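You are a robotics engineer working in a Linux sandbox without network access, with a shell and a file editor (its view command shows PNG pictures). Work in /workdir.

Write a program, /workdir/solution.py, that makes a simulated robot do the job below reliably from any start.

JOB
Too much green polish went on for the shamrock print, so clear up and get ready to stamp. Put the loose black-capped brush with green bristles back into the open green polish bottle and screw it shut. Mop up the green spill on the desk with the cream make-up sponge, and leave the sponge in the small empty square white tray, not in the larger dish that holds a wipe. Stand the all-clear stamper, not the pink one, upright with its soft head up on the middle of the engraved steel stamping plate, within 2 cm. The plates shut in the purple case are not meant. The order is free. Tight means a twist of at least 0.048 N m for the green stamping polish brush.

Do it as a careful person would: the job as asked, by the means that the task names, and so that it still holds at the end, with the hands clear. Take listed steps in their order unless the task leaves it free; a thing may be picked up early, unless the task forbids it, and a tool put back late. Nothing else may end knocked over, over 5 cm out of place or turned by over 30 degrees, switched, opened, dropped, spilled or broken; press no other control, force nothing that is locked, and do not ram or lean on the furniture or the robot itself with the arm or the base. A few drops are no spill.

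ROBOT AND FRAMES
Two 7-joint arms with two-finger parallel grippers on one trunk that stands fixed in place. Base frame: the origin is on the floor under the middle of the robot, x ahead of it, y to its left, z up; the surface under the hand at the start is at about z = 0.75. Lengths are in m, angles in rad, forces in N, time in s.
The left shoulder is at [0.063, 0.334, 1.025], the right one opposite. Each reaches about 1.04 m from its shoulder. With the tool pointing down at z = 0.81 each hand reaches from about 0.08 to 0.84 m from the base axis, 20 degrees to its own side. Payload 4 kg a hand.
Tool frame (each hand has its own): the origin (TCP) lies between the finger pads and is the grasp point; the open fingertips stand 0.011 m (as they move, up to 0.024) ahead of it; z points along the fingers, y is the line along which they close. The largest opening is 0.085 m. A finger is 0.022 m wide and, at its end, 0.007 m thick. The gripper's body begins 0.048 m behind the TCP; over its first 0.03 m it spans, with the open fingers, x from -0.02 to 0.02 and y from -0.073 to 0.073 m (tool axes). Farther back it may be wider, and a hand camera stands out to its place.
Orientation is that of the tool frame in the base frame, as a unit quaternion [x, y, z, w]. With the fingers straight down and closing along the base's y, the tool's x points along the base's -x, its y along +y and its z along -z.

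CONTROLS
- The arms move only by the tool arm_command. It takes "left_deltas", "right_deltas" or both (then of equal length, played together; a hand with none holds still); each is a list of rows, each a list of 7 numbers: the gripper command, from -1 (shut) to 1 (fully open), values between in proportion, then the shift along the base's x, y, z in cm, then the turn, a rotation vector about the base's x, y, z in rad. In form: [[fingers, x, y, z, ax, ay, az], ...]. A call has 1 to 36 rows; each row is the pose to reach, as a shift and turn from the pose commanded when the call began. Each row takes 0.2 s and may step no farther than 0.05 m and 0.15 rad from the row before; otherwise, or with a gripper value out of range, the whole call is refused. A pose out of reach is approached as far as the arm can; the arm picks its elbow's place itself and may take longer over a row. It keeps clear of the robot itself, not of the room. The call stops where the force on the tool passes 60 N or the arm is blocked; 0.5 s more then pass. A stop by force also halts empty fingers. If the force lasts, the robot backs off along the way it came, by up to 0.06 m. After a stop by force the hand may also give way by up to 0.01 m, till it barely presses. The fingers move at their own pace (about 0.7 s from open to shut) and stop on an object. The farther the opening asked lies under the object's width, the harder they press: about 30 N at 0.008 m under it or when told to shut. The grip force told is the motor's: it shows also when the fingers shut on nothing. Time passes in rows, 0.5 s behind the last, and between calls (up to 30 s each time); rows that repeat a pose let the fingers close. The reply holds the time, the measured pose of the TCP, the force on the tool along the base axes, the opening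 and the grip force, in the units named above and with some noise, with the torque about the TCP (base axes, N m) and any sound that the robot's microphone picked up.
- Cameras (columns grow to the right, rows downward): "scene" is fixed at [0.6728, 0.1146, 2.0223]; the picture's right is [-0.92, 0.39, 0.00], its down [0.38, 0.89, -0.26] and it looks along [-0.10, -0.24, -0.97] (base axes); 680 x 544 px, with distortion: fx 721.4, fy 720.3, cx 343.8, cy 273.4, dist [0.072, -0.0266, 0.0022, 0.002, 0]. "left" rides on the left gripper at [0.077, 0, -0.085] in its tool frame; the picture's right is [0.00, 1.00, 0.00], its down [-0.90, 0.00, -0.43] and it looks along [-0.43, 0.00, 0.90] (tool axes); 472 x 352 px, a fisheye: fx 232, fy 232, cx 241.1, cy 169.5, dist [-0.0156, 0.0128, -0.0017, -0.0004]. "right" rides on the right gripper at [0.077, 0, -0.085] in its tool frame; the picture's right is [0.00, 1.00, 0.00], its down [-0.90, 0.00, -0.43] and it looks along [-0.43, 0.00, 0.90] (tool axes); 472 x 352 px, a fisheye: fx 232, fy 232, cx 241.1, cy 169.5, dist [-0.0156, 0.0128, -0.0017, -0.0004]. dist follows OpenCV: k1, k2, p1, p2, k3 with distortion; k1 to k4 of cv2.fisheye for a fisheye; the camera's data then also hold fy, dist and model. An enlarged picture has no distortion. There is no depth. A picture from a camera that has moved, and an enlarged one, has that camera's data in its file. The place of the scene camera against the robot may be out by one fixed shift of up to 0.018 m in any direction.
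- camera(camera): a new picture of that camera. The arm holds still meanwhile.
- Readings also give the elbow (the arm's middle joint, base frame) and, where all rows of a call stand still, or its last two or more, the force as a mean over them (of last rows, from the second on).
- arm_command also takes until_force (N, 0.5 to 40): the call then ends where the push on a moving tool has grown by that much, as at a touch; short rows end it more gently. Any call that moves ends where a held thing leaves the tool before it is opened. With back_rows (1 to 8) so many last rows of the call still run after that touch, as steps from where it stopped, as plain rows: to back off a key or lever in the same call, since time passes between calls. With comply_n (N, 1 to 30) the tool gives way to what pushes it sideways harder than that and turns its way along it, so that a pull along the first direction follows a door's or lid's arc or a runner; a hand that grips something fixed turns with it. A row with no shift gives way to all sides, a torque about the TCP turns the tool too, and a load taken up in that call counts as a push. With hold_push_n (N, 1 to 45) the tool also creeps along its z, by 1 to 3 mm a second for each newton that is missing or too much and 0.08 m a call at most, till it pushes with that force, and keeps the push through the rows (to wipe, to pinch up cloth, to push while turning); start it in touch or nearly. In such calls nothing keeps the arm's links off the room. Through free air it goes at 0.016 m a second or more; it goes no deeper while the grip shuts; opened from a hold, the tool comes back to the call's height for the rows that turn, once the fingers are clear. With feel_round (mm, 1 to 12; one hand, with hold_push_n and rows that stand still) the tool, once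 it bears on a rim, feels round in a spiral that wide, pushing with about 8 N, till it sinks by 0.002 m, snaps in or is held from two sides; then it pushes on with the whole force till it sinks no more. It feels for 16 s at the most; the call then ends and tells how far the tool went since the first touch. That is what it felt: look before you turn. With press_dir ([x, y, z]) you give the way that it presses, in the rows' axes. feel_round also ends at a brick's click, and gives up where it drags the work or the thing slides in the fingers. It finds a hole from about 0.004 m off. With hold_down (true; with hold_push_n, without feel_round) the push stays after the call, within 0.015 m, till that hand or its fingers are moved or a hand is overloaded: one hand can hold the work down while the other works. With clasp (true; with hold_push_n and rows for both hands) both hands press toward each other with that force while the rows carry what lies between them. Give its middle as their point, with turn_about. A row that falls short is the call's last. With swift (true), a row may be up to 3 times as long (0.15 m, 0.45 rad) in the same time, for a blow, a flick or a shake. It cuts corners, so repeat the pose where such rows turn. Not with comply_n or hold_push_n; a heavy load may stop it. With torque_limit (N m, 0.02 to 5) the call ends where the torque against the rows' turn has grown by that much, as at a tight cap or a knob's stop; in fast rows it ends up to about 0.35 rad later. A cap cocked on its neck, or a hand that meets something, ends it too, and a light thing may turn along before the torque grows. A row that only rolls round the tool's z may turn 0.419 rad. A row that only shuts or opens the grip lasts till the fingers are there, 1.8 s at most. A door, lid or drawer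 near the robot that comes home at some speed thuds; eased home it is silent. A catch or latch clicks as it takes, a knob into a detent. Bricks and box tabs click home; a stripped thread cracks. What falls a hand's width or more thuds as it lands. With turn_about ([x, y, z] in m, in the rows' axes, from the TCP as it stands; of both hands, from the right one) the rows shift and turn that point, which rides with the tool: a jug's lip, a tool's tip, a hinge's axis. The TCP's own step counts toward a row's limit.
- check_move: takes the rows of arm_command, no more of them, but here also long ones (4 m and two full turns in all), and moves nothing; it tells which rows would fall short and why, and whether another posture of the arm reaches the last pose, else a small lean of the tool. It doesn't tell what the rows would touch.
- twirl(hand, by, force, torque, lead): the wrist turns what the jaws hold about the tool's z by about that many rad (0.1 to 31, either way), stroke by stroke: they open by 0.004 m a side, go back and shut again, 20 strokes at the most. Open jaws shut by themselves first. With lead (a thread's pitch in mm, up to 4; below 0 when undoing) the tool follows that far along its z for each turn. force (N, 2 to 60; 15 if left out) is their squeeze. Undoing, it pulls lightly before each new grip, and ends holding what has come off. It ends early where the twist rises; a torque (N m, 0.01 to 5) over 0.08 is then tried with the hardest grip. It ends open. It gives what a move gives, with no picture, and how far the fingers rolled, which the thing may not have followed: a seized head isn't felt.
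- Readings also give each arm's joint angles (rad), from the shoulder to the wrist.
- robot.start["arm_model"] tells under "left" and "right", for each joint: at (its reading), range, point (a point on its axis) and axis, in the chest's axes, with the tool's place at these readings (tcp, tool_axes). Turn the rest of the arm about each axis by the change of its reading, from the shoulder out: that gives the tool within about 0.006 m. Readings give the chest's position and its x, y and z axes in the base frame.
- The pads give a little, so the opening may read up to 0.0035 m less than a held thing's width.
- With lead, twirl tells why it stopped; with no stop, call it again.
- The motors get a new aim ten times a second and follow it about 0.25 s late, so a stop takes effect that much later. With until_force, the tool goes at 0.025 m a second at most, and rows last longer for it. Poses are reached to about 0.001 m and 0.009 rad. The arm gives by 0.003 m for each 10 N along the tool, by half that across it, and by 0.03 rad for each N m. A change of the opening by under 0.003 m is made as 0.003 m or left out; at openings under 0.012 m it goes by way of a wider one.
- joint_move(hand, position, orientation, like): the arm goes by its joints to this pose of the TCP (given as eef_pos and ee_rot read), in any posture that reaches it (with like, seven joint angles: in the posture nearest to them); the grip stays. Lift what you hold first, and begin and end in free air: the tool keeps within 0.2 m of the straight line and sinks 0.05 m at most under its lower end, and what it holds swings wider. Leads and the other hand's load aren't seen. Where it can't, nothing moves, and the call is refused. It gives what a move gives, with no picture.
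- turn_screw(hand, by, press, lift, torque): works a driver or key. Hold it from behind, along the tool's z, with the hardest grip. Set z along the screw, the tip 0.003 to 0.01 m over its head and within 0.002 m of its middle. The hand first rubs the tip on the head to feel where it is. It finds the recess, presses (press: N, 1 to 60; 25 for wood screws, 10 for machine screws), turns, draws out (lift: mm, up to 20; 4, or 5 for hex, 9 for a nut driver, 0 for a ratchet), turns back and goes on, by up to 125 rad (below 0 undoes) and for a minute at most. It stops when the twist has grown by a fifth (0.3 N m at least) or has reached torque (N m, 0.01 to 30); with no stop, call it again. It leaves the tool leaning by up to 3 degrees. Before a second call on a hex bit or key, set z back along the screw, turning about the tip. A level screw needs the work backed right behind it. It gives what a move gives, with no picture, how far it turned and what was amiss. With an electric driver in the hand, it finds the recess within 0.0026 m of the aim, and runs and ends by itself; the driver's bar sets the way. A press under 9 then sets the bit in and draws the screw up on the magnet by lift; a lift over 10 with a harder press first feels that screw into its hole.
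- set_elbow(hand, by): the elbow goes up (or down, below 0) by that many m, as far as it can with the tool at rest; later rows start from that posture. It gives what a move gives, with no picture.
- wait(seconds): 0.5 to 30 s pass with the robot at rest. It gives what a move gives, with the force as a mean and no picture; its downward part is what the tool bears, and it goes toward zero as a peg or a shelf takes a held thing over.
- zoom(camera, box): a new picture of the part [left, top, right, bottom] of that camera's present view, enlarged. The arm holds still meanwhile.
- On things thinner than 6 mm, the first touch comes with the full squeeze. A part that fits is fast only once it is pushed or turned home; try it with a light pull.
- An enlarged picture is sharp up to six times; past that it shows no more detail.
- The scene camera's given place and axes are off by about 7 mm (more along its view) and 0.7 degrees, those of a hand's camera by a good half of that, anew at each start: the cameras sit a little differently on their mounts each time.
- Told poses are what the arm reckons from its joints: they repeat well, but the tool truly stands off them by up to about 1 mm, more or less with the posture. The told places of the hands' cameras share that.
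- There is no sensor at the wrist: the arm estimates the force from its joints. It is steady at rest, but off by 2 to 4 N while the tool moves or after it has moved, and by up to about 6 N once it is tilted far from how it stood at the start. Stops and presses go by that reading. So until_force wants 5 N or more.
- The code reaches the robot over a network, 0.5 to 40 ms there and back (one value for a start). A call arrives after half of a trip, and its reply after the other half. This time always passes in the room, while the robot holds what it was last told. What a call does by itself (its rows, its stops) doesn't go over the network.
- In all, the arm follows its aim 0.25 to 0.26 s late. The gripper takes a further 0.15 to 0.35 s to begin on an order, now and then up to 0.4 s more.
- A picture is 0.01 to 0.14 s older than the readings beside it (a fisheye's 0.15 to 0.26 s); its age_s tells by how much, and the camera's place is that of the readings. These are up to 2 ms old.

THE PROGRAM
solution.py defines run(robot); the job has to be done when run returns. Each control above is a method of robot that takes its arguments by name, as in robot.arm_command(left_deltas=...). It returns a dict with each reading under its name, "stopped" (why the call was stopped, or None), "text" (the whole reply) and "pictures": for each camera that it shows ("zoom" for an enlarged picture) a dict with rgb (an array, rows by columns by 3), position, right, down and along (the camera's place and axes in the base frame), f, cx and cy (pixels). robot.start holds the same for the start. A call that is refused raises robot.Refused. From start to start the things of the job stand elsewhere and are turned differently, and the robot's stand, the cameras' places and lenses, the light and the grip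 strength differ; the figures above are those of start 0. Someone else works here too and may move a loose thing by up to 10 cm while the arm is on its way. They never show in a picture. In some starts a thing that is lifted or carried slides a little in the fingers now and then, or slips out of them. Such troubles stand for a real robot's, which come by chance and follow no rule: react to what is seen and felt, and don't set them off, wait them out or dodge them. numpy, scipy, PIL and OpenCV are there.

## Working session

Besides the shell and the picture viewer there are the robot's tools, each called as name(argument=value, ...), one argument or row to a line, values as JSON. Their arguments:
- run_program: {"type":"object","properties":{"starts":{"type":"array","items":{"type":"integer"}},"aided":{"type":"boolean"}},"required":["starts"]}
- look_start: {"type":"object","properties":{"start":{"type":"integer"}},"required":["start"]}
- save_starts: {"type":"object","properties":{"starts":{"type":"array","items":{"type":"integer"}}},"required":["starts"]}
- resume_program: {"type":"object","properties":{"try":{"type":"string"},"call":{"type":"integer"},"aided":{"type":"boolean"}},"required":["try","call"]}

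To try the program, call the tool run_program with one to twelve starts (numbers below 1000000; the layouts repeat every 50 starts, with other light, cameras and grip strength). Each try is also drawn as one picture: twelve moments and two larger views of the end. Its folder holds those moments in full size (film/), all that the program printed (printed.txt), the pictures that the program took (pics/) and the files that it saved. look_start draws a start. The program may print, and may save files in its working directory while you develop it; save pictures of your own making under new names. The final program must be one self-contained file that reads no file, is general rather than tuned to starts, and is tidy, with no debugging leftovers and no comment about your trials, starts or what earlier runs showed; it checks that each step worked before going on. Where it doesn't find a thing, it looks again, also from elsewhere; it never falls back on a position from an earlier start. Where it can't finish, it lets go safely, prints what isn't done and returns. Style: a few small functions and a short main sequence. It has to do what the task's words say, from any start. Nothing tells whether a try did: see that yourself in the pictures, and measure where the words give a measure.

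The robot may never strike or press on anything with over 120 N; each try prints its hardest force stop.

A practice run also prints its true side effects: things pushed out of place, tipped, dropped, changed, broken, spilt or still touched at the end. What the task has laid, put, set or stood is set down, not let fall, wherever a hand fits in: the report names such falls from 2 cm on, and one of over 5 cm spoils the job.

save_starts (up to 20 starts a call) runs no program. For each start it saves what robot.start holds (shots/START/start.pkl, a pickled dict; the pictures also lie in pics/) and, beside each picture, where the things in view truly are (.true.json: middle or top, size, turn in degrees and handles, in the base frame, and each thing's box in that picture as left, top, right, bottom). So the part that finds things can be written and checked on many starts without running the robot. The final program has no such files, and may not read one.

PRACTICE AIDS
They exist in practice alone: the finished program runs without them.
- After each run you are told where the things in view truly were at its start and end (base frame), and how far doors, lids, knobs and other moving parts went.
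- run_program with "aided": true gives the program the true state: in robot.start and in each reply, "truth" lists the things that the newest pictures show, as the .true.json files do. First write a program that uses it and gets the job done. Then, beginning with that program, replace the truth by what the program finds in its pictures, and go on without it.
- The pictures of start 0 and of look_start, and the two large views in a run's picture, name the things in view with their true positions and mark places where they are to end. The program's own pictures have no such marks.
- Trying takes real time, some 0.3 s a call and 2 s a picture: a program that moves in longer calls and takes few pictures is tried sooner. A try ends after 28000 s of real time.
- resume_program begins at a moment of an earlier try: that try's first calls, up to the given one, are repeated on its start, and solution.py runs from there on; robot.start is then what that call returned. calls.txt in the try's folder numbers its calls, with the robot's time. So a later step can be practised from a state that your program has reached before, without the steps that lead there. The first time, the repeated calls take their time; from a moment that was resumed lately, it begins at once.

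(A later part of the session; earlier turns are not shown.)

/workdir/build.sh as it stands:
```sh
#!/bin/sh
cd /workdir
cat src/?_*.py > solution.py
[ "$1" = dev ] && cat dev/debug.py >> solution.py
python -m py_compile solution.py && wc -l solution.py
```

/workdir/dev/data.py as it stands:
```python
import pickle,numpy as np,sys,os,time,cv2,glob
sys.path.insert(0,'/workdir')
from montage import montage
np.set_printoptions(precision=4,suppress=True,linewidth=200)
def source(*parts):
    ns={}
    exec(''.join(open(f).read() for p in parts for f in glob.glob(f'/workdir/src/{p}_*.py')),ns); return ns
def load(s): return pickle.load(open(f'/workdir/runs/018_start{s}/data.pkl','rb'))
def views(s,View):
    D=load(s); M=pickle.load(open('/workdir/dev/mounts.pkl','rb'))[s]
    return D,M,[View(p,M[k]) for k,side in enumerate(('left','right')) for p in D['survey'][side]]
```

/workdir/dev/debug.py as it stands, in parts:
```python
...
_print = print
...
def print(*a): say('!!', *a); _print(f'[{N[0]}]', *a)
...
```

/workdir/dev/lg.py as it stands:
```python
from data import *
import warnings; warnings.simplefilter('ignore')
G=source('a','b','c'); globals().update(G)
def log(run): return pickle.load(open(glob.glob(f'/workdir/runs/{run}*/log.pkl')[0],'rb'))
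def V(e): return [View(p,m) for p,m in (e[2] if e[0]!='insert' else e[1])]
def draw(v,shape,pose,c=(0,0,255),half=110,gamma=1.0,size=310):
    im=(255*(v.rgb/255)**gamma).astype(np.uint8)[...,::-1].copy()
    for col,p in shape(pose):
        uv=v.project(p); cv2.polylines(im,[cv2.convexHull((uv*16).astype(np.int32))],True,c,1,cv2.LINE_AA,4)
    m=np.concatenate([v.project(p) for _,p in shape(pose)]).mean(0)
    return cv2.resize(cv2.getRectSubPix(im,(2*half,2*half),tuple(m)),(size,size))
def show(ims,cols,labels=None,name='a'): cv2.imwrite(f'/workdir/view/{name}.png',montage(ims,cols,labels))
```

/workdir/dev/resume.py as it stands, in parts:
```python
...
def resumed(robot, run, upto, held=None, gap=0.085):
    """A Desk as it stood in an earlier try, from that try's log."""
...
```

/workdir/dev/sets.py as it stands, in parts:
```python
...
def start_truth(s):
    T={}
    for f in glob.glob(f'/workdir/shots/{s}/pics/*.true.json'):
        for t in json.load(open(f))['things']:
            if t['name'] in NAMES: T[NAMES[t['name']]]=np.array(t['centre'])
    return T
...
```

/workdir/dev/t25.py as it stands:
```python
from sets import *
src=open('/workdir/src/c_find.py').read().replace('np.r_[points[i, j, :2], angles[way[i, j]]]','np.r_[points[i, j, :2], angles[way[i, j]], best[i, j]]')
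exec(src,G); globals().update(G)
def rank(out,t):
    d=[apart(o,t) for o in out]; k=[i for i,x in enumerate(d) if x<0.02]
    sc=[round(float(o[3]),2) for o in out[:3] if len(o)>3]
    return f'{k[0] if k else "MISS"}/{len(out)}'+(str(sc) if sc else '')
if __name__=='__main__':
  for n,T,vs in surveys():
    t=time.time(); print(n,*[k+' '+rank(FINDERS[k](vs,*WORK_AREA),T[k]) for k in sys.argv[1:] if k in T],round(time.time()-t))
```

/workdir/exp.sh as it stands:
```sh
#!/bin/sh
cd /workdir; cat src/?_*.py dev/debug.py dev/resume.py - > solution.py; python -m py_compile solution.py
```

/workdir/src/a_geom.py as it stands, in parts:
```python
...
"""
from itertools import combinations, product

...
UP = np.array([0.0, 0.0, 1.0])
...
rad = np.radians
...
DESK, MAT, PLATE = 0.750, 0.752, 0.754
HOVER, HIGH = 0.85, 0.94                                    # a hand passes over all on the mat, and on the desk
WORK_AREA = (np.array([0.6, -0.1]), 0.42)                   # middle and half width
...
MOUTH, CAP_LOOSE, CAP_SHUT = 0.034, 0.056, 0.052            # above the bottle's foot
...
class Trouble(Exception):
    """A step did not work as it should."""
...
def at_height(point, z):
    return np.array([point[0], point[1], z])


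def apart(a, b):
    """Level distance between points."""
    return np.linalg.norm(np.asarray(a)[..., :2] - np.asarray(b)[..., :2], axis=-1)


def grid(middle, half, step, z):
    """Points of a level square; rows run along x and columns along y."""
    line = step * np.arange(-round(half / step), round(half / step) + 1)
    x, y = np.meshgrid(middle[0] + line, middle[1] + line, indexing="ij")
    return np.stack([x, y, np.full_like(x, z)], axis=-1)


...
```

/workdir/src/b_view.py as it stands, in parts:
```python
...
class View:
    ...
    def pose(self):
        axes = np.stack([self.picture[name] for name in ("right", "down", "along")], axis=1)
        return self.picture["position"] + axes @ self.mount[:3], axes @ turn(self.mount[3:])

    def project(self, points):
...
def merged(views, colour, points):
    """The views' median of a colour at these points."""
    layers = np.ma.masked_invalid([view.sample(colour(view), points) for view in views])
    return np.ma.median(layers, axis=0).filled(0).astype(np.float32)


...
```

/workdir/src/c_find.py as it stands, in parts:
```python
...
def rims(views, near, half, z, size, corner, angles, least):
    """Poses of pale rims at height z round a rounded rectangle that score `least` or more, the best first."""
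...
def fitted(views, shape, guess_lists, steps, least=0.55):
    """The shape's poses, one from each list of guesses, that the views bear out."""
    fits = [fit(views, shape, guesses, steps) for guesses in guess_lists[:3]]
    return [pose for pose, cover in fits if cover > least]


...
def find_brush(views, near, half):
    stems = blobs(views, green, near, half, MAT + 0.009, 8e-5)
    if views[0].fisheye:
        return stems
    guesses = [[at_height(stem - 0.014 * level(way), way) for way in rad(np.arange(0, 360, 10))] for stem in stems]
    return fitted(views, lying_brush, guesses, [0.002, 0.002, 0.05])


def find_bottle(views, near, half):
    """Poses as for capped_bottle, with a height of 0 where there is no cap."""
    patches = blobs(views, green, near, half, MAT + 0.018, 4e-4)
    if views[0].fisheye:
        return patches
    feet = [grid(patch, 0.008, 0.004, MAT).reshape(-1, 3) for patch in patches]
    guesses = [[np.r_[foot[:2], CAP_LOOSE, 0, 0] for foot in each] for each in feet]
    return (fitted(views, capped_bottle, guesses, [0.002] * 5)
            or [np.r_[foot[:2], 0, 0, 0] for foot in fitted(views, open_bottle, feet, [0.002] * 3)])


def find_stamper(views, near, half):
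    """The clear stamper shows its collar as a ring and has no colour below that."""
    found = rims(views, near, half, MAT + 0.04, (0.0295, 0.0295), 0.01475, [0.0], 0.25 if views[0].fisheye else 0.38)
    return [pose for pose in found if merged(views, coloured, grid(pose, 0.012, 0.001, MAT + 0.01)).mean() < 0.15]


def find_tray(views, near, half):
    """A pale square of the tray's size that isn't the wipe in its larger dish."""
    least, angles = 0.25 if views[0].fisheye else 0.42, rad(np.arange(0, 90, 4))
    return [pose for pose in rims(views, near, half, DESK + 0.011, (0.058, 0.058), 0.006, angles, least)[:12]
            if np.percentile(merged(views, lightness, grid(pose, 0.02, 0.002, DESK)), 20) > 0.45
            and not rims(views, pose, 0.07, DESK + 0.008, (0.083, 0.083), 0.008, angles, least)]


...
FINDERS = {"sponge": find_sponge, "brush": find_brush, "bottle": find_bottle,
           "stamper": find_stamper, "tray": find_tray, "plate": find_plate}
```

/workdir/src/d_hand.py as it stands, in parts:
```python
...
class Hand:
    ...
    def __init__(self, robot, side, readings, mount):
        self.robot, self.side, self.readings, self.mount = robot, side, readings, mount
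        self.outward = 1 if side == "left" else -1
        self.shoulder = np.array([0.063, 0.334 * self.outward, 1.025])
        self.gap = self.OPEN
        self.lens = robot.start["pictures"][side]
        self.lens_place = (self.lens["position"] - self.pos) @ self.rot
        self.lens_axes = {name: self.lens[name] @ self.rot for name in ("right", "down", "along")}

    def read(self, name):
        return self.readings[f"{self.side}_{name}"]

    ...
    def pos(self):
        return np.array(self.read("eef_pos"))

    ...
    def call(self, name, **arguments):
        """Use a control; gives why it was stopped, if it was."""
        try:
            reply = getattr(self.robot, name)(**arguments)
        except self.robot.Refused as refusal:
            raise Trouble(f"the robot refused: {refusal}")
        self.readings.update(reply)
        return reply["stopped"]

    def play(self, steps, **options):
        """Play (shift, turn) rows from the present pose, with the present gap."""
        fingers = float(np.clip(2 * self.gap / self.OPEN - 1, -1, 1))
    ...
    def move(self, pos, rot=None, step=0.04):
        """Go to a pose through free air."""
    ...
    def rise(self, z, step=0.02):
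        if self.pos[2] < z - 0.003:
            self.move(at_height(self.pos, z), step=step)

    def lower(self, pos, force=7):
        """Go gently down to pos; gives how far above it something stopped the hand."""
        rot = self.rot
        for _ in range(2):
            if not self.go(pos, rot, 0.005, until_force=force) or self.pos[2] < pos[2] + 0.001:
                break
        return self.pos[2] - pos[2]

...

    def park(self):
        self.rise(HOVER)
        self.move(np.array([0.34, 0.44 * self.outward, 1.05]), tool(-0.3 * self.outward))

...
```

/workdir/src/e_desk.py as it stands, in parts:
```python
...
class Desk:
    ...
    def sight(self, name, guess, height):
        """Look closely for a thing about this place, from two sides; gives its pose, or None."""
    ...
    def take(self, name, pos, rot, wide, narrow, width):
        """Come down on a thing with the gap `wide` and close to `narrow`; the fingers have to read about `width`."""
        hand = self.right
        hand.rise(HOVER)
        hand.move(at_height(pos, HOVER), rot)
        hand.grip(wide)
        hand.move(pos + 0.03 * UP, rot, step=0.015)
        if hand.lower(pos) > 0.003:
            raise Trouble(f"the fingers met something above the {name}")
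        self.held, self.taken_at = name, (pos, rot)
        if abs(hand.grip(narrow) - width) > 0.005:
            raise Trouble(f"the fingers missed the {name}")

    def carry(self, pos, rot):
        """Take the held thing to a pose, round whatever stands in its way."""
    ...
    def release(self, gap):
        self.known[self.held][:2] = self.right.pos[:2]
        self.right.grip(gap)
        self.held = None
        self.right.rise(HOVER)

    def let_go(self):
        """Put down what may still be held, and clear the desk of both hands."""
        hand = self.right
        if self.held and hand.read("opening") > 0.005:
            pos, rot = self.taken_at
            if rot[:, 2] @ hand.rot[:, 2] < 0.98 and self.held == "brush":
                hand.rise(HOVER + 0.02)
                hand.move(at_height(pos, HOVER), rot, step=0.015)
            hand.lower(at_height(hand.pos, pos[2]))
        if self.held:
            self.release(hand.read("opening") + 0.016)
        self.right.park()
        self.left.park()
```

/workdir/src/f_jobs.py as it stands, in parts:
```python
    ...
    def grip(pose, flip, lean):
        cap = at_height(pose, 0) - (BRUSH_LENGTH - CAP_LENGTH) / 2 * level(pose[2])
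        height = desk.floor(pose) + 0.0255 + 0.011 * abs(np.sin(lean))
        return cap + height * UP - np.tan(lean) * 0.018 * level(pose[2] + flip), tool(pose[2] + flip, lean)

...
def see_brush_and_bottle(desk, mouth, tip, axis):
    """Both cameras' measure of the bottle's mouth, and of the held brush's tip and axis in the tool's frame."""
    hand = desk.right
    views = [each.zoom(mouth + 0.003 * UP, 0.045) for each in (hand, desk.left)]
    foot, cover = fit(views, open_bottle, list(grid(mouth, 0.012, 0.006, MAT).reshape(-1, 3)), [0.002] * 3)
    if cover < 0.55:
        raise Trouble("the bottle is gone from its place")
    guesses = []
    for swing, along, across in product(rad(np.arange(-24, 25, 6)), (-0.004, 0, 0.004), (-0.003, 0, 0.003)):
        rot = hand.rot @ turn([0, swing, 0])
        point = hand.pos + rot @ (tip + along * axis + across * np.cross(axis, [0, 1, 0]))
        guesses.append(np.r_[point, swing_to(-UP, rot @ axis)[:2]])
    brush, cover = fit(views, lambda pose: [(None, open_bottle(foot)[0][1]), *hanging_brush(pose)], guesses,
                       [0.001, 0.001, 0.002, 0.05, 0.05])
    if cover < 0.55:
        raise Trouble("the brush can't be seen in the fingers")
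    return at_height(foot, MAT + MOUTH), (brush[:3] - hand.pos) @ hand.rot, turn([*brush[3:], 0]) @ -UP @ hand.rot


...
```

View /workdir/view/a.png

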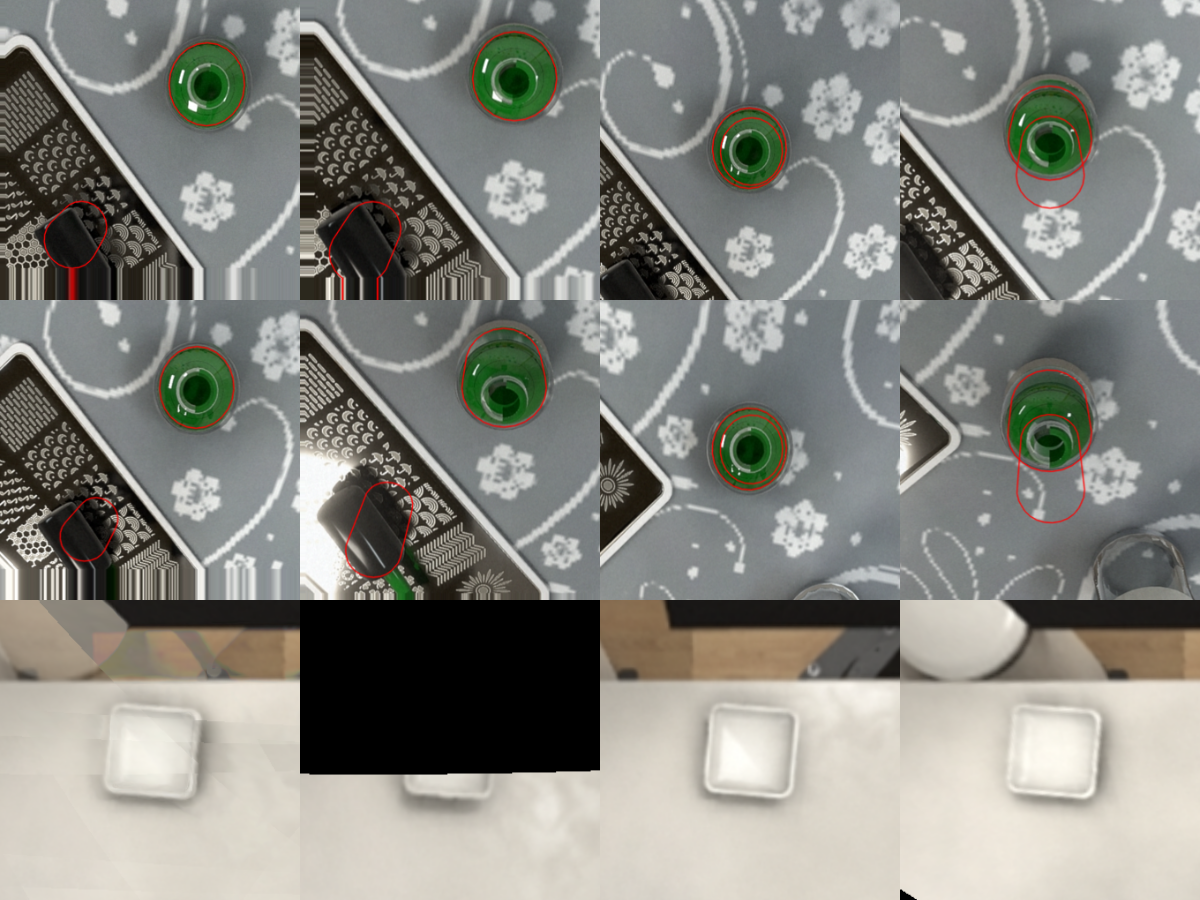

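```bash
cd /workdir/dev; cat > t34.py <<'E'
from t25 import *
for run in ('033_start37','033_start4','033_start7','033_start15','033_start6','033_start28'):
    e=[e for e in log(run) if e[0]=='survey'][0]; vs=V(e); T=start_truth(int(run.split('start')[1]))['tray']
    angles=rad(np.arange(0,90,4))
    R=G['rims'](vs,*WORK_AREA,DESK+0.011,(0.058,0.058),0.006,angles,0.2)
    print(run,T,len(R))
    for i,p in enumerate(R[:30]):
        if i<5 or apart(p,T)<0.02:
            dish=G['rims'](vs,p,0.07,DESK+0.008,(0.083,0.083),0.008,angles,0.1)
            print('  ',i,'TRUE' if apart(p,T)<0.02 else '',p.round(3),'pale',round(float(np.percentile(merged(vs,lightness,grid(p,0.02,0.002,DESK)),20)),2),'dish',[(round(float(apart(d,p)),3),round(float(d[3]),2)) for d in dish[:2]])
E
python t34.py
```

```text
033_start37 [ 0.293 -0.398  0.755] 20
   0 TRUE [ 0.294 -0.396  1.466  0.526] pale 0.97 dish [(0.006, 0.33), (0.069, 0.14)]
   1  [ 0.649 -0.19   0.908  0.387] pale 0.32 dish [(0.016, 0.35), (0.073, 0.19)]
   2  [ 0.685 -0.143  0.908  0.375] pale 0.25 dish [(0.013, 0.26), (0.072, 0.19)]
   3  [ 0.895 -0.252  1.536  0.301] pale 0.74 dish [(0.02, 0.21), (0.017, 0.2)]
   4  [ 0.713 -0.204  0.977  0.271] pale 0.62 dish [(0.016, 0.21), (0.071, 0.2)]
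033_start4 [ 0.323 -0.07   0.755] 30
   0 TRUE [ 0.322 -0.069  0.209  0.52 ] pale 1.03 dish [(0.015, 0.22), (0.077, 0.13)]
   1  [ 0.698 -0.141  0.908  0.399] pale 0.3 dish [(0.017, 0.36), (0.074, 0.2)]
   2  [ 0.734 -0.093  0.908  0.356] pale 0.38 dish [(0.013, 0.23), (0.048, 0.2)]
   3  [ 0.761 -0.155  0.908  0.302] pale 0.63 dish [(0.016, 0.21), (0.071, 0.21)]
   4  [ 0.767 -0.262  0.     0.301] pale 0.65 dish [(0.014, 0.27), (0.071, 0.1)]
033_start7 [ 0.36  -0.387  0.755] 21
   0 TRUE [ 0.36  -0.386  0.209  0.507] pale 0.92 dish [(0.003, 0.21), (0.072, 0.14)]
   1  [ 0.698 -0.09   0.908  0.382] pale 0.23 dish [(0.016, 0.36), (0.073, 0.19)]
   2  [ 0.734 -0.045  0.908  0.317] pale 0.37 dish [(0.012, 0.24), (0.049, 0.19)]
   3  [ 0.929 -0.153  0.     0.292] pale 0.69 dish [(0.017, 0.28), (0.07, 0.15)]
   4  [ 0.767 -0.214  1.536  0.283] pale 0.64 dish [(0.014, 0.27), (0.093, 0.11)]
033_start15 [ 0.375 -0.381  0.755] 22
   0 TRUE [ 0.374 -0.381  0.489  0.527] pale 0.94 dish [(0.013, 0.21)]
   1  [ 0.697 -0.19   0.908  0.364] pale 0.32 dish [(0.016, 0.35), (0.072, 0.19)]
   2  [ 0.733 -0.142  0.908  0.362] pale 0.4 dish [(0.016, 0.24), (0.049, 0.19)]
   3  [ 0.767 -0.312  1.466  0.287] pale 0.65 dish [(0.015, 0.27), (0.07, 0.12)]
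   4  [ 0.76  -0.204  0.977  0.276] pale 0.59 dish [(0.017, 0.21), (0.07, 0.2)]
033_start6 [ 0.327 -0.3    0.755] 24
   0 TRUE [ 0.328 -0.3    0.559  0.574] pale 0.94 dish [(0.019, 0.21), (0.071, 0.13)]
   1  [ 0.698 -0.142  0.908  0.392] pale 0.27 dish [(0.017, 0.36), (0.073, 0.2)]
   2  [ 0.734 -0.094  0.908  0.376] pale 0.35 dish [(0.015, 0.25), (0.048, 0.2)]
   3  [ 0.762 -0.155  0.977  0.278] pale 0.47 dish [(0.015, 0.21), (0.071, 0.21)]
   4  [0.948 0.001 0.    0.272] pale 0.34 dish [(0.029, 0.16), (0.077, 0.12)]
033_start28 [ 0.449 -0.232  0.755] 19
   0 TRUE [ 0.449 -0.232  0.977  0.571] pale 0.98 dish [(0.006, 0.21)]
   1  [ 0.748 -0.09   0.908  0.343] pale 0.39 dish [(0.016, 0.34), (0.072, 0.19)]
   2  [ 0.979 -0.154  0.     0.313] pale 0.68 dish [(0.022, 0.3), (0.074, 0.11)]
   3  [0.641 0.1   1.536 0.293] pale 0.56 dish [(0.028, 0.22), (0.065, 0.19)]
   4  [ 0.785 -0.044  0.908  0.275] pale 0.33 dish [(0.012, 0.23), (0.047, 0.18)]
```

```bash
cd /workdir/dev; cat > t35.py <<'E'
from t25 import *
angles=rad(np.arange(0,90,4))
def sc(vs,p):
    a=G['rims'](vs,p,0.07,DESK+0.011,(0.058,0.058),0.006,angles,0.05); b=G['rims'](vs,p,0.07,DESK+0.008,(0.083,0.083),0.008,angles,0.05)
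    f=lambda R:[(round(float(apart(d,p)),3),round(float(d[3]),2)) for d in R[:1]]
    return 'tray',f(a),'dish',f(b)
for run in ('033_start37','033_start4','033_start7','033_start15','033_start6','033_start28'):
    e=[e for e in log(run) if e[0]=='survey'][0]; vs=V(e); T=start_truth(int(run.split('start')[1]))
    dish=T['plate']+[-0.028,0.302,0]
    print(run,'far at dish',*sc(vs,dish))
    n=0
    for e in log(run):
        if e[0]=='find' and e[1]=='tray' and n<3:
            if apart(e[3],dish)<0.06: print('   close at dish',*sc(V(e),dish),len(e[5])); n+=1
            if apart(e[3],T['tray'])<0.03: print('   close at tray',*sc(V(e),T['tray']),len(e[5])); n+=1
E
python t35.py
```

```text
033_start37 far at dish tray [(0.018, 0.24)] dish [(0.0, 0.53)]
033_start4 far at dish tray [(0.016, 0.22)] dish [(0.002, 0.42)]
   close at tray tray [(0.001, 0.69)] dish [(0.015, 0.26)] 1
   close at tray tray [(0.001, 0.69)] dish [(0.018, 0.25)] 1
   close at tray tray [(0.001, 0.71)] dish [(0.018, 0.25)] 1
033_start7 far at dish tray [(0.018, 0.19)] dish [(0.001, 0.36)]
   close at tray tray [(0.001, 0.66)] dish [(0.019, 0.25)] 1
   close at tray tray [(0.0, 0.65)] dish [(0.018, 0.25)] 1
   close at tray tray [(0.001, 0.63)] dish [(0.019, 0.27)] 1
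033_start15 far at dish tray [(0.006, 0.24)] dish [(0.001, 0.47)]
   close at tray tray [(0.002, 0.65)] dish [(0.016, 0.23)] 1
   close at tray tray [(0.002, 0.63)] dish [(0.016, 0.22)] 1
   close at tray tray [(0.003, 0.61)] dish [(0.019, 0.23)] 1
033_start6 far at dish tray [(0.018, 0.22)] dish [(0.003, 0.44)]
   close at tray tray [(0.002, 0.64)] dish [(0.019, 0.24)] 1
   close at tray tray [(0.001, 0.61)] dish [(0.019, 0.21)] 1
   close at tray tray [(0.001, 0.64)] dish [(0.018, 0.25)] 1
033_start28 far at dish tray [(0.017, 0.18)] dish [(0.002, 0.27)]
   close at tray tray [(0.0, 0.69)] dish [(0.013, 0.24)] 1
   close at tray tray [(0.001, 0.68)] dish [(0.017, 0.23)] 1
   close at tray tray [(0.001, 0.73)] dish [(0.018, 0.27)] 1
```

```bash
cd /workdir; grep -h "take sponge" runs/0{21,29,33}_*/debug.txt | awk '{for(i=1;i<=NF;i++) if($i=="lean") printf "%s/%s ", $(i+2), $(i+3)}'; echo; python - <<'E'
def sub(f,a,b):
    s=open(f).read(); assert s.count(a)==1,(f,a,s.count(a)); open(f,'w').write(s.replace(a,b))
sub('src/c_find.py','(0.083, 0.083), 0.008, angles, least)]','(0.083, 0.083), 0.008, angles, 0.48)]')
sub('src/c_find.py','''    return (fitted(views, capped_bottle, guesses, [0.002] * 5)
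            or [np.r_[foot[:2], 0, 0, 0] for foot in fitted(views, open_bottle, feet, [0.002] * 3)])
''','''    capped = [pose for pose in fitted(views, capped_bottle, guesses, [0.002] * 5)
              if pose[2] > MOUTH and np.hypot(*pose[3:]) < 0.008]
    return capped or [np.r_[foot[:2], 0, 0, 0] for foot in fitted(views, open_bottle, feet, [0.002] * 3)]
''')
sub('src/c_find.py','return fitted(views, lying_brush, guesses, [0.002, 0.002, 0.05])','return fitted(views, lying_brush, guesses, [0.002, 0.002, 0.05], least=0.4)')
sub('src/f_jobs.py','''    if cover < 0.55:
        raise Trouble("the brush can't be seen in the fingers")''','''    if cover < 0.3:         # the flat bristles may show only their edge
        raise Trouble("the brush can't be seen in the fingers")''')
sub('src/d_hand.py','''        self.gap = self.OPEN
''','''        self.gap = self.OPEN
        self.slipped = False                 # whether the thing taken last has left the fingers
''')
sub('src/d_hand.py','''        self.readings.update(reply)
''','''        self.readings.update(reply)
        if "left the tool" in (reply["stopped"] or ""):
            self.slipped = True
            raise Trouble("the held thing slipped out of the fingers")
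''')
sub('src/d_hand.py','''    def park(self):''','''    def holds(self):
        return not self.slipped and self.read("opening") > 0.005 and self.read("grip_force") > 0.8

    def park(self):''')
sub('src/e_desk.py','''        hand.move(pos + 0.03 * UP, rot, step=0.015)
''','''        hand.move(at_height(pos, min(pos[2] + 0.045, HOVER)), rot, step=0.015)
''')
sub('src/e_desk.py','''        self.held, self.taken_at = name, (pos, rot)
        if abs(hand.grip(narrow) - width) > 0.005:
''','''        self.held, self.taken_at, hand.slipped = name, (pos, rot), False
        if abs(hand.grip(narrow) - width) > 0.005 or not hand.holds():
''')
s=open('src/e_desk.py').read()
a=s.index('    def let_go')
s=s[:a]+'''    def put_back(self):
        """Lower the held thing where it was taken or, failing that, where it is."""
        hand, (pos, rot) = self.right, self.taken_at
        with suppress(Trouble):
            if apart(hand.pos, pos) > 0.005:
                hand.rise(HOVER + 0.02 if self.held == "brush" else pos[2] + 0.015)
                self.carry(at_height(pos, min(hand.pos[2], HOVER)), rot)
        if hand.holds():
            hand.lower(at_height(hand.pos, pos[2]))

    def let_go(self):
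        """Put down what may still be held, and clear the desk of both hands."""
        if self.held:
            if self.right.holds():
                self.put_back()
            self.release(max(self.right.read("opening"), 0.02) + 0.016)
        self.right.park()
        self.left.park()

'''
open('src/e_desk.py','w').write(s)
sub('src/a_geom.py','from itertools import','from contextlib import suppress\nfrom itertools import')
E
./exp.sh <<'E'
def experiment(robot):
    desk=resumed(robot,'033_start28',90)
    src=rims
    def rims1(views, near, half, z, size, corner, angles, least):
        out=src(views, near, half, z, size, corner, angles, least)
        if not views[0].fisheye:
            lv=[l for l in np.arange(0.2,0.8,0.04) if src(views, near, half, z, size, corner, angles, l)] if len(angles)==1 else ''
            _print('    rims',size,len(out),max(lv) if len(lv) else '')
        return out
    globals()['rims']=rims1
    for name,p in (('stamper',[0.655,-0.12]),('stamper',[0.82,-0.325]),('stamper',[0.98,-0.265]),('stamper',[0.865,-0.109]),('tray',[0.742,0.233])):
        for h in (HIGH,HOVER):
            if h==HOVER and p[0]>0.9: continue
            desk.right.park()
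            _print(name,p,h,desk.sight(name,np.array([*p,0.]),h))
    _print([ (np.round(g,3)) for g in FINDERS['stamper'](desk.views,*WORK_AREA)])
E
```

```text
0.0211/2.2 0.0211/3.1 0.0179/3.5 0.0192/2.8 0.0211/2.3 0.0186/3.3 0.0212/3.1 0.0213/2.8 0.0213/3.0 0.0199/2.4 0.0192/3.6 0.0187/3.0 0.0192/3.1 0.0213/2.2 0.0211/3.1 0.0192/2.8 0.0188/3.6 
```

resume_program(
  try="033_start28",
  call=86,
  aided=true,
)

```text
start 28: the program ran to its end; ended at 264 s after 47 calls; force stops 0; side effects: none; picture: runs/034_start28/film.png
truly, at the start (base frame, m): stamping polish bottle middle [0.865, -0.109, 0.768], turned -128.0 degrees; make-up sponge middle [0.51, 0.19, 0.761]; bead tray middle [0.449, -0.232, 0.755], turned -124.0 degrees; nail stamper middle [0.655, -0.12, 0.777], turned -36.0 degrees; spring stamping plate middle [0.768, -0.067, 0.753], turned -128.0 degrees; thirty second key middle [0.685, -0.535, 0.829], slid to -0.0 (shut 0.0, open 0.002); green stamping polish brush middle [0.761, -0.075, 0.762], turned 116.0 degrees; emery board middle [0.688, -0.46, 0.752], turned 0.0 degrees; flowered table mat middle [0.755, -0.05, 0.751], turned -90.0 degrees; wipe dish middle [0.74, 0.235, 0.754], turned -86.0 degrees; lint-free wipe middle [0.745, 0.232, 0.755], its own corners [[0.709, 0.261, 0.755], [0.719, 0.202, 0.755], [0.78, 0.204, 0.755], [0.77, 0.263, 0.755]], 100% lying open
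truly, at the end (base frame, m): stamping polish bottle middle [0.865, -0.109, 0.768], turned -128.0 degrees; make-up sponge middle [0.51, 0.19, 0.761]; bead tray middle [0.449, -0.232, 0.755], turned -124.0 degrees; nail stamper middle [0.655, -0.12, 0.777], turned -36.0 degrees; spring stamping plate middle [0.768, -0.067, 0.753], turned -128.0 degrees; lint-free wipe middle [0.745, 0.232, 0.755], its own corners [[0.709, 0.261, 0.755], [0.719, 0.202, 0.755], [0.78, 0.204, 0.755], [0.77, 0.263, 0.755]], 100% lying open; wipe dish middle [0.74, 0.235, 0.754], turned -86.0 degrees; remover pump lid middle [0.857, 0.24, 0.849], turned to 0.1 degrees (shut 0.0, open 150.0); remover pump bottle middle [0.861, 0.24, 0.8], turned -90.0 degrees; scraper card middle [0.805, 0.098, 0.752], turned -12.0 degrees; small hand towel middle [0.713, 0.388, 0.753], its own corners [[0.613, 0.491, 0.753], [0.607, 0.294, 0.753], [0.806, 0.288, 0.753], [0.812, 0.485, 0.753]], 100% lying open; lint roller middle [0.922, 0.28, 0.776], turned -90.0 degrees; flowered table mat middle [0.755, -0.05, 0.751], turned -90.0 degrees; green stamping polish brush middle [0.761, -0.075, 0.762], turned 116.0 degrees; white stamping polish brush middle [0.99, 0.09, 0.786], turned -102.0 degrees; stamping polish bottle middle [0.99, 0.09, 0.775], turned -102.0 degrees
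truly, parts that move: thirty second key slides from 0 (shut) to 2 (open) mm: -0 at the start, -0 to -0 on the way, -0 at the end; sixty second key slides from 0 (shut) to 2 (open) mm: -0 at the start, -0 to -0 on the way, -0 at the end; remover pump lid turns from 0 (shut) to 150 (open) degrees: 0.1 at the start, 0.1 to 0.1 on the way, 0.1 at the end; polish mixer switch slides from 0 (shut) to 9 (open) mm: 0 at the start, 0 to 0 on the way, 0 at the end; polish mixer cup slides from 0 (shut) to 3 (open) mm: -0 at the start, -0 to -0 on the way, -0 at the end
    rims (0.0295, 0.0295) 1 0.52
stamper [0.655, -0.12] 0.94 [ 0.656  -0.1205  0.    ]
    rims (0.0295, 0.0295) 1 0.52
stamper [0.655, -0.12] 0.85 [ 0.655  -0.1205  0.    ]
    rims (0.0295, 0.0295) 1 0.52
stamper [0.82, -0.325] 0.94 [ 0.8205 -0.325   0.    ]
    rims (0.0295, 0.0295) 1 0.48000000000000004
stamper [0.82, -0.325] 0.85 [ 0.8215 -0.3255  0.    ]
    rims (0.0295, 0.0295) 1 0.48000000000000004
stamper [0.98, -0.265] 0.94 None
    rims (0.0295, 0.0295) 0 0.24000000000000002
stamper [0.865, -0.109] 0.94 None
    rims (0.0295, 0.0295) 0 0.2
stamper [0.865, -0.109] 0.85 None
    rims (0.058, 0.058) 0 
tray [0.742, 0.233] 0.94 None
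    rims (0.058, 0.058) 0 
tray [0.742, 0.233] 0.85 None
[array([ 0.655, -0.119,  0.   ]), array([ 0.815, -0.321,  0.   ])]
```

```bash
cd /workdir/dev; cat > t36.py <<'E'
from lg import *
ims=[]
for e in log('034_start28')[:4]:
    for v in V(e):
        c=v.project(at_height(e[3],0.78)); 
        ims.append(cv2.resize(cv2.getRectSubPix(v.rgb[...,::-1].astype(np.uint8),(200,200),tuple(c)),(300,300)))
for r in ('033_start4','033_start7'):
  for e in [e for e in log(r) if e[0]=='find' and e[1]=='stamper'][-1:]:
    for v in V(e):
        c=v.project(at_height(e[3],0.78)); 
        ims.append(cv2.resize(cv2.getRectSubPix(v.rgb[...,::-1].astype(np.uint8),(200,200),tuple(c)),(300,300)))
show(ims,4)
E
python t36.py
```

```text
(no output)
```

View /workdir/view/a.png

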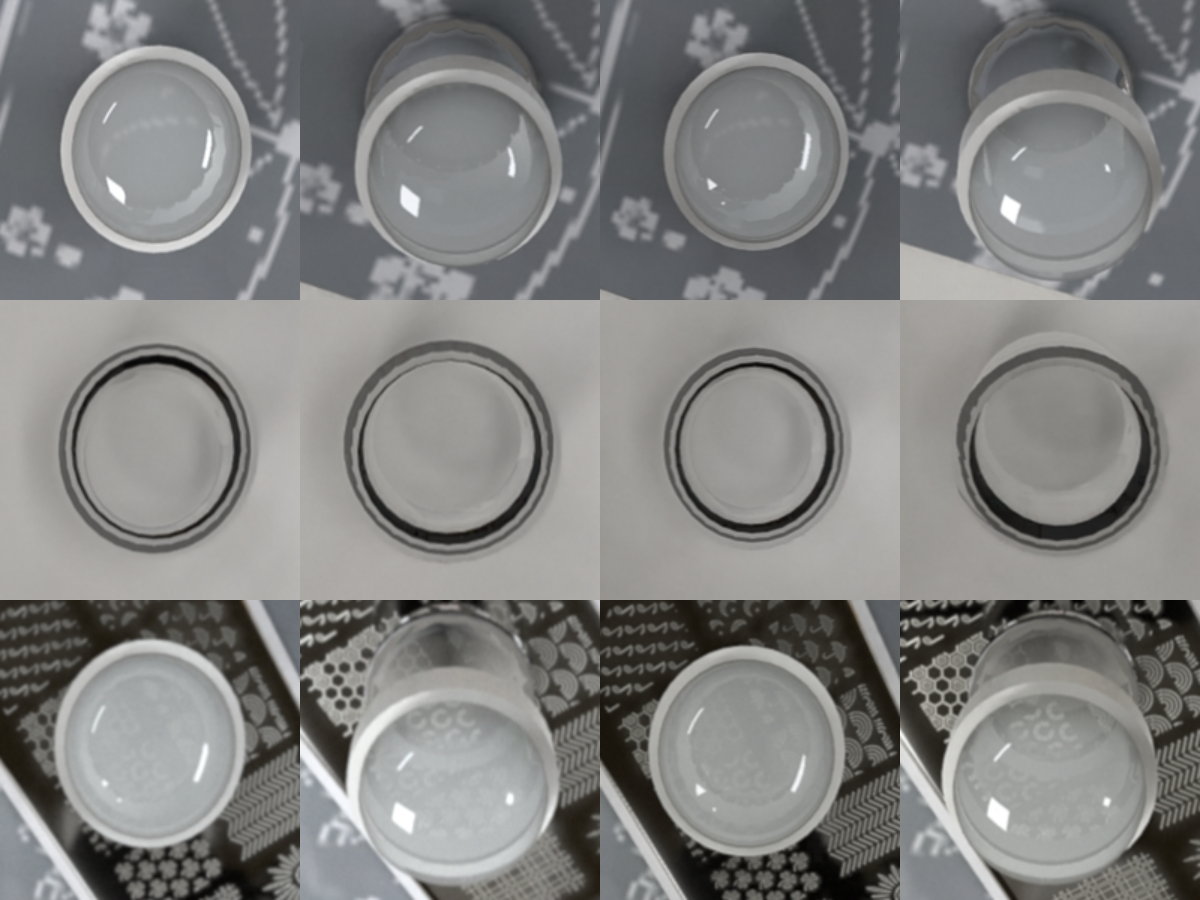

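```bash
cd /workdir/dev; cat > t37.py <<'E'
from t25 import *
def ratio(vs,p):
    pts=grid(p,0.016,0.0005,MAT+0.04); r=apart(pts,p); L=merged(vs,lightness,pts)
    return round(float(L[abs(r-0.0145)<0.0015].mean()/L[r<0.01].mean()),2)
for d in sorted(glob.glob('/workdir/runs/0[23][1349]_*/log.pkl')):
    n=d.split('/')[-2]
    if n[:3] in('023','024','031'): continue
    out=[]; did=False
    for e in pickle.load(open(d,'rb')):
        if e[0] in('find','survey') and e[1]=='stamper' and 'stamper' in e[6]:
            T=e[6]['stamper']['centre']; vs=V(e)
            if e[0]=='find' and e[5]: out.append(('' if apart(e[5][0],T)<0.02 else 'OTHER')+str(ratio(vs,e[5][0])))
            if e[0]=='survey' and not did:
                did=True
                out.append('far:'+' '.join(('T' if apart(p,T)<0.02 else 'x')+f'{p[3]:.2f}/{ratio(vs,p)}' for p in G['find_stamper'](vs,*WORK_AREA)[:4])+' |')
    print(n,*out)
E
python t37.py
```

```text
021_start0 far:T0.50/0.95 x0.36/0.92 x0.34/1.18 x0.28/1.11 | 0.96 0.97 0.96 0.95
021_start1 far:T0.45/0.95 x0.27/0.87 | 0.95 0.96 1.0 0.99
021_start2 far:T0.48/0.96 x0.29/0.9 | 0.94 0.93 0.97 0.97
021_start5 far:T0.45/0.95 x0.26/1.09 | 0.94 0.95 0.94 0.98
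029_start0 far:T0.50/0.95 x0.39/0.89 x0.32/1.2 x0.28/1.1 | 0.96 0.95 0.96 0.96
029_start2 far:T0.47/0.96 x0.34/0.9 x0.25/1.05 | 0.93 0.93 0.99 0.99
029_start23 far:T0.46/0.99 x0.28/1.06 | 0.93 0.96 0.98 0.99
029_start28 far:T0.57/0.97 x0.29/0.88 x0.25/1.07 | 0.94 0.94 0.97 0.96
029_start37 far:T0.49/0.97 x0.27/0.86 x0.26/1.14 | 0.98 0.96 0.98 0.98 0.98 0.93 0.98 0.98 0.96
029_start6 far:T0.53/0.97 x0.31/1.26 x0.26/1.02 | 0.96 0.97 0.97 0.97
029_start8 far:T0.54/0.95 x0.28/0.92 | 0.98 1.0 0.99 0.99
033_start15 far:T0.40/0.96 x0.27/1.03 x0.26/1.12 | 1.04 0.96 0.96 0.97 0.97
033_start28 far:T0.56/0.97 x0.30/0.86 | 1.0 0.95 0.95 0.97 0.96
033_start37 far:T0.48/0.96 x0.28/0.86 | 1.02 0.98 0.95 0.99 0.99
033_start4 far:T0.43/0.95 x0.32/1.18 | 0.98 0.93 0.93 0.98 0.98
033_start6 far:T0.54/0.96 x0.30/1.27 | 1.01 0.96 0.97 0.97 0.98
033_start7 far:T0.55/0.96 x0.31/0.9 | 0.99 0.95 0.95 0.99 0.98
034_start28 0.99 0.94 OTHER0.72 OTHER0.71 far:T0.56/0.97 x0.30/0.86 |
```

```bash
cd /workdir; python - <<'E'
def sub(f,a,b):
    s=open(f).read(); assert s.count(a)==1,(f,a,s.count(a)); open(f,'w').write(s.replace(a,b))
sub('src/c_find.py','''    """The clear stamper shows its collar as a ring and has no colour below that."""
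    found = rims(views, near, half, MAT + 0.04, (0.0295, 0.0295), 0.01475, [0.0], 0.25 if views[0].fisheye else 0.38)
    return [pose for pose in found if merged(views, coloured, grid(pose, 0.012, 0.001, MAT + 0.01)).mean() < 0.15]
''','''    """The clear stamper's collar is a pale ring, unlike a glass cup's dark one, with no colour below it."""
    def pale_ring(pose):
        points = grid(pose, 0.016, 0.0005, MAT + 0.04)
        light, radius = merged(views, lightness, points), apart(points, pose)
        return light[abs(radius - 0.0145) < 0.0015].mean() > 0.82 * light[radius < 0.01].mean()

    found = rims(views, near, half, MAT + 0.04, (0.0295, 0.0295), 0.01475, [0.0], 0.25 if views[0].fisheye else 0.38)
    return [pose for pose in found
            if pale_ring(pose) and merged(views, coloured, grid(pose, 0.012, 0.001, MAT + 0.01)).mean() < 0.15]
''')
E
./build.sh dev
```

```text
1156 solution.py
```

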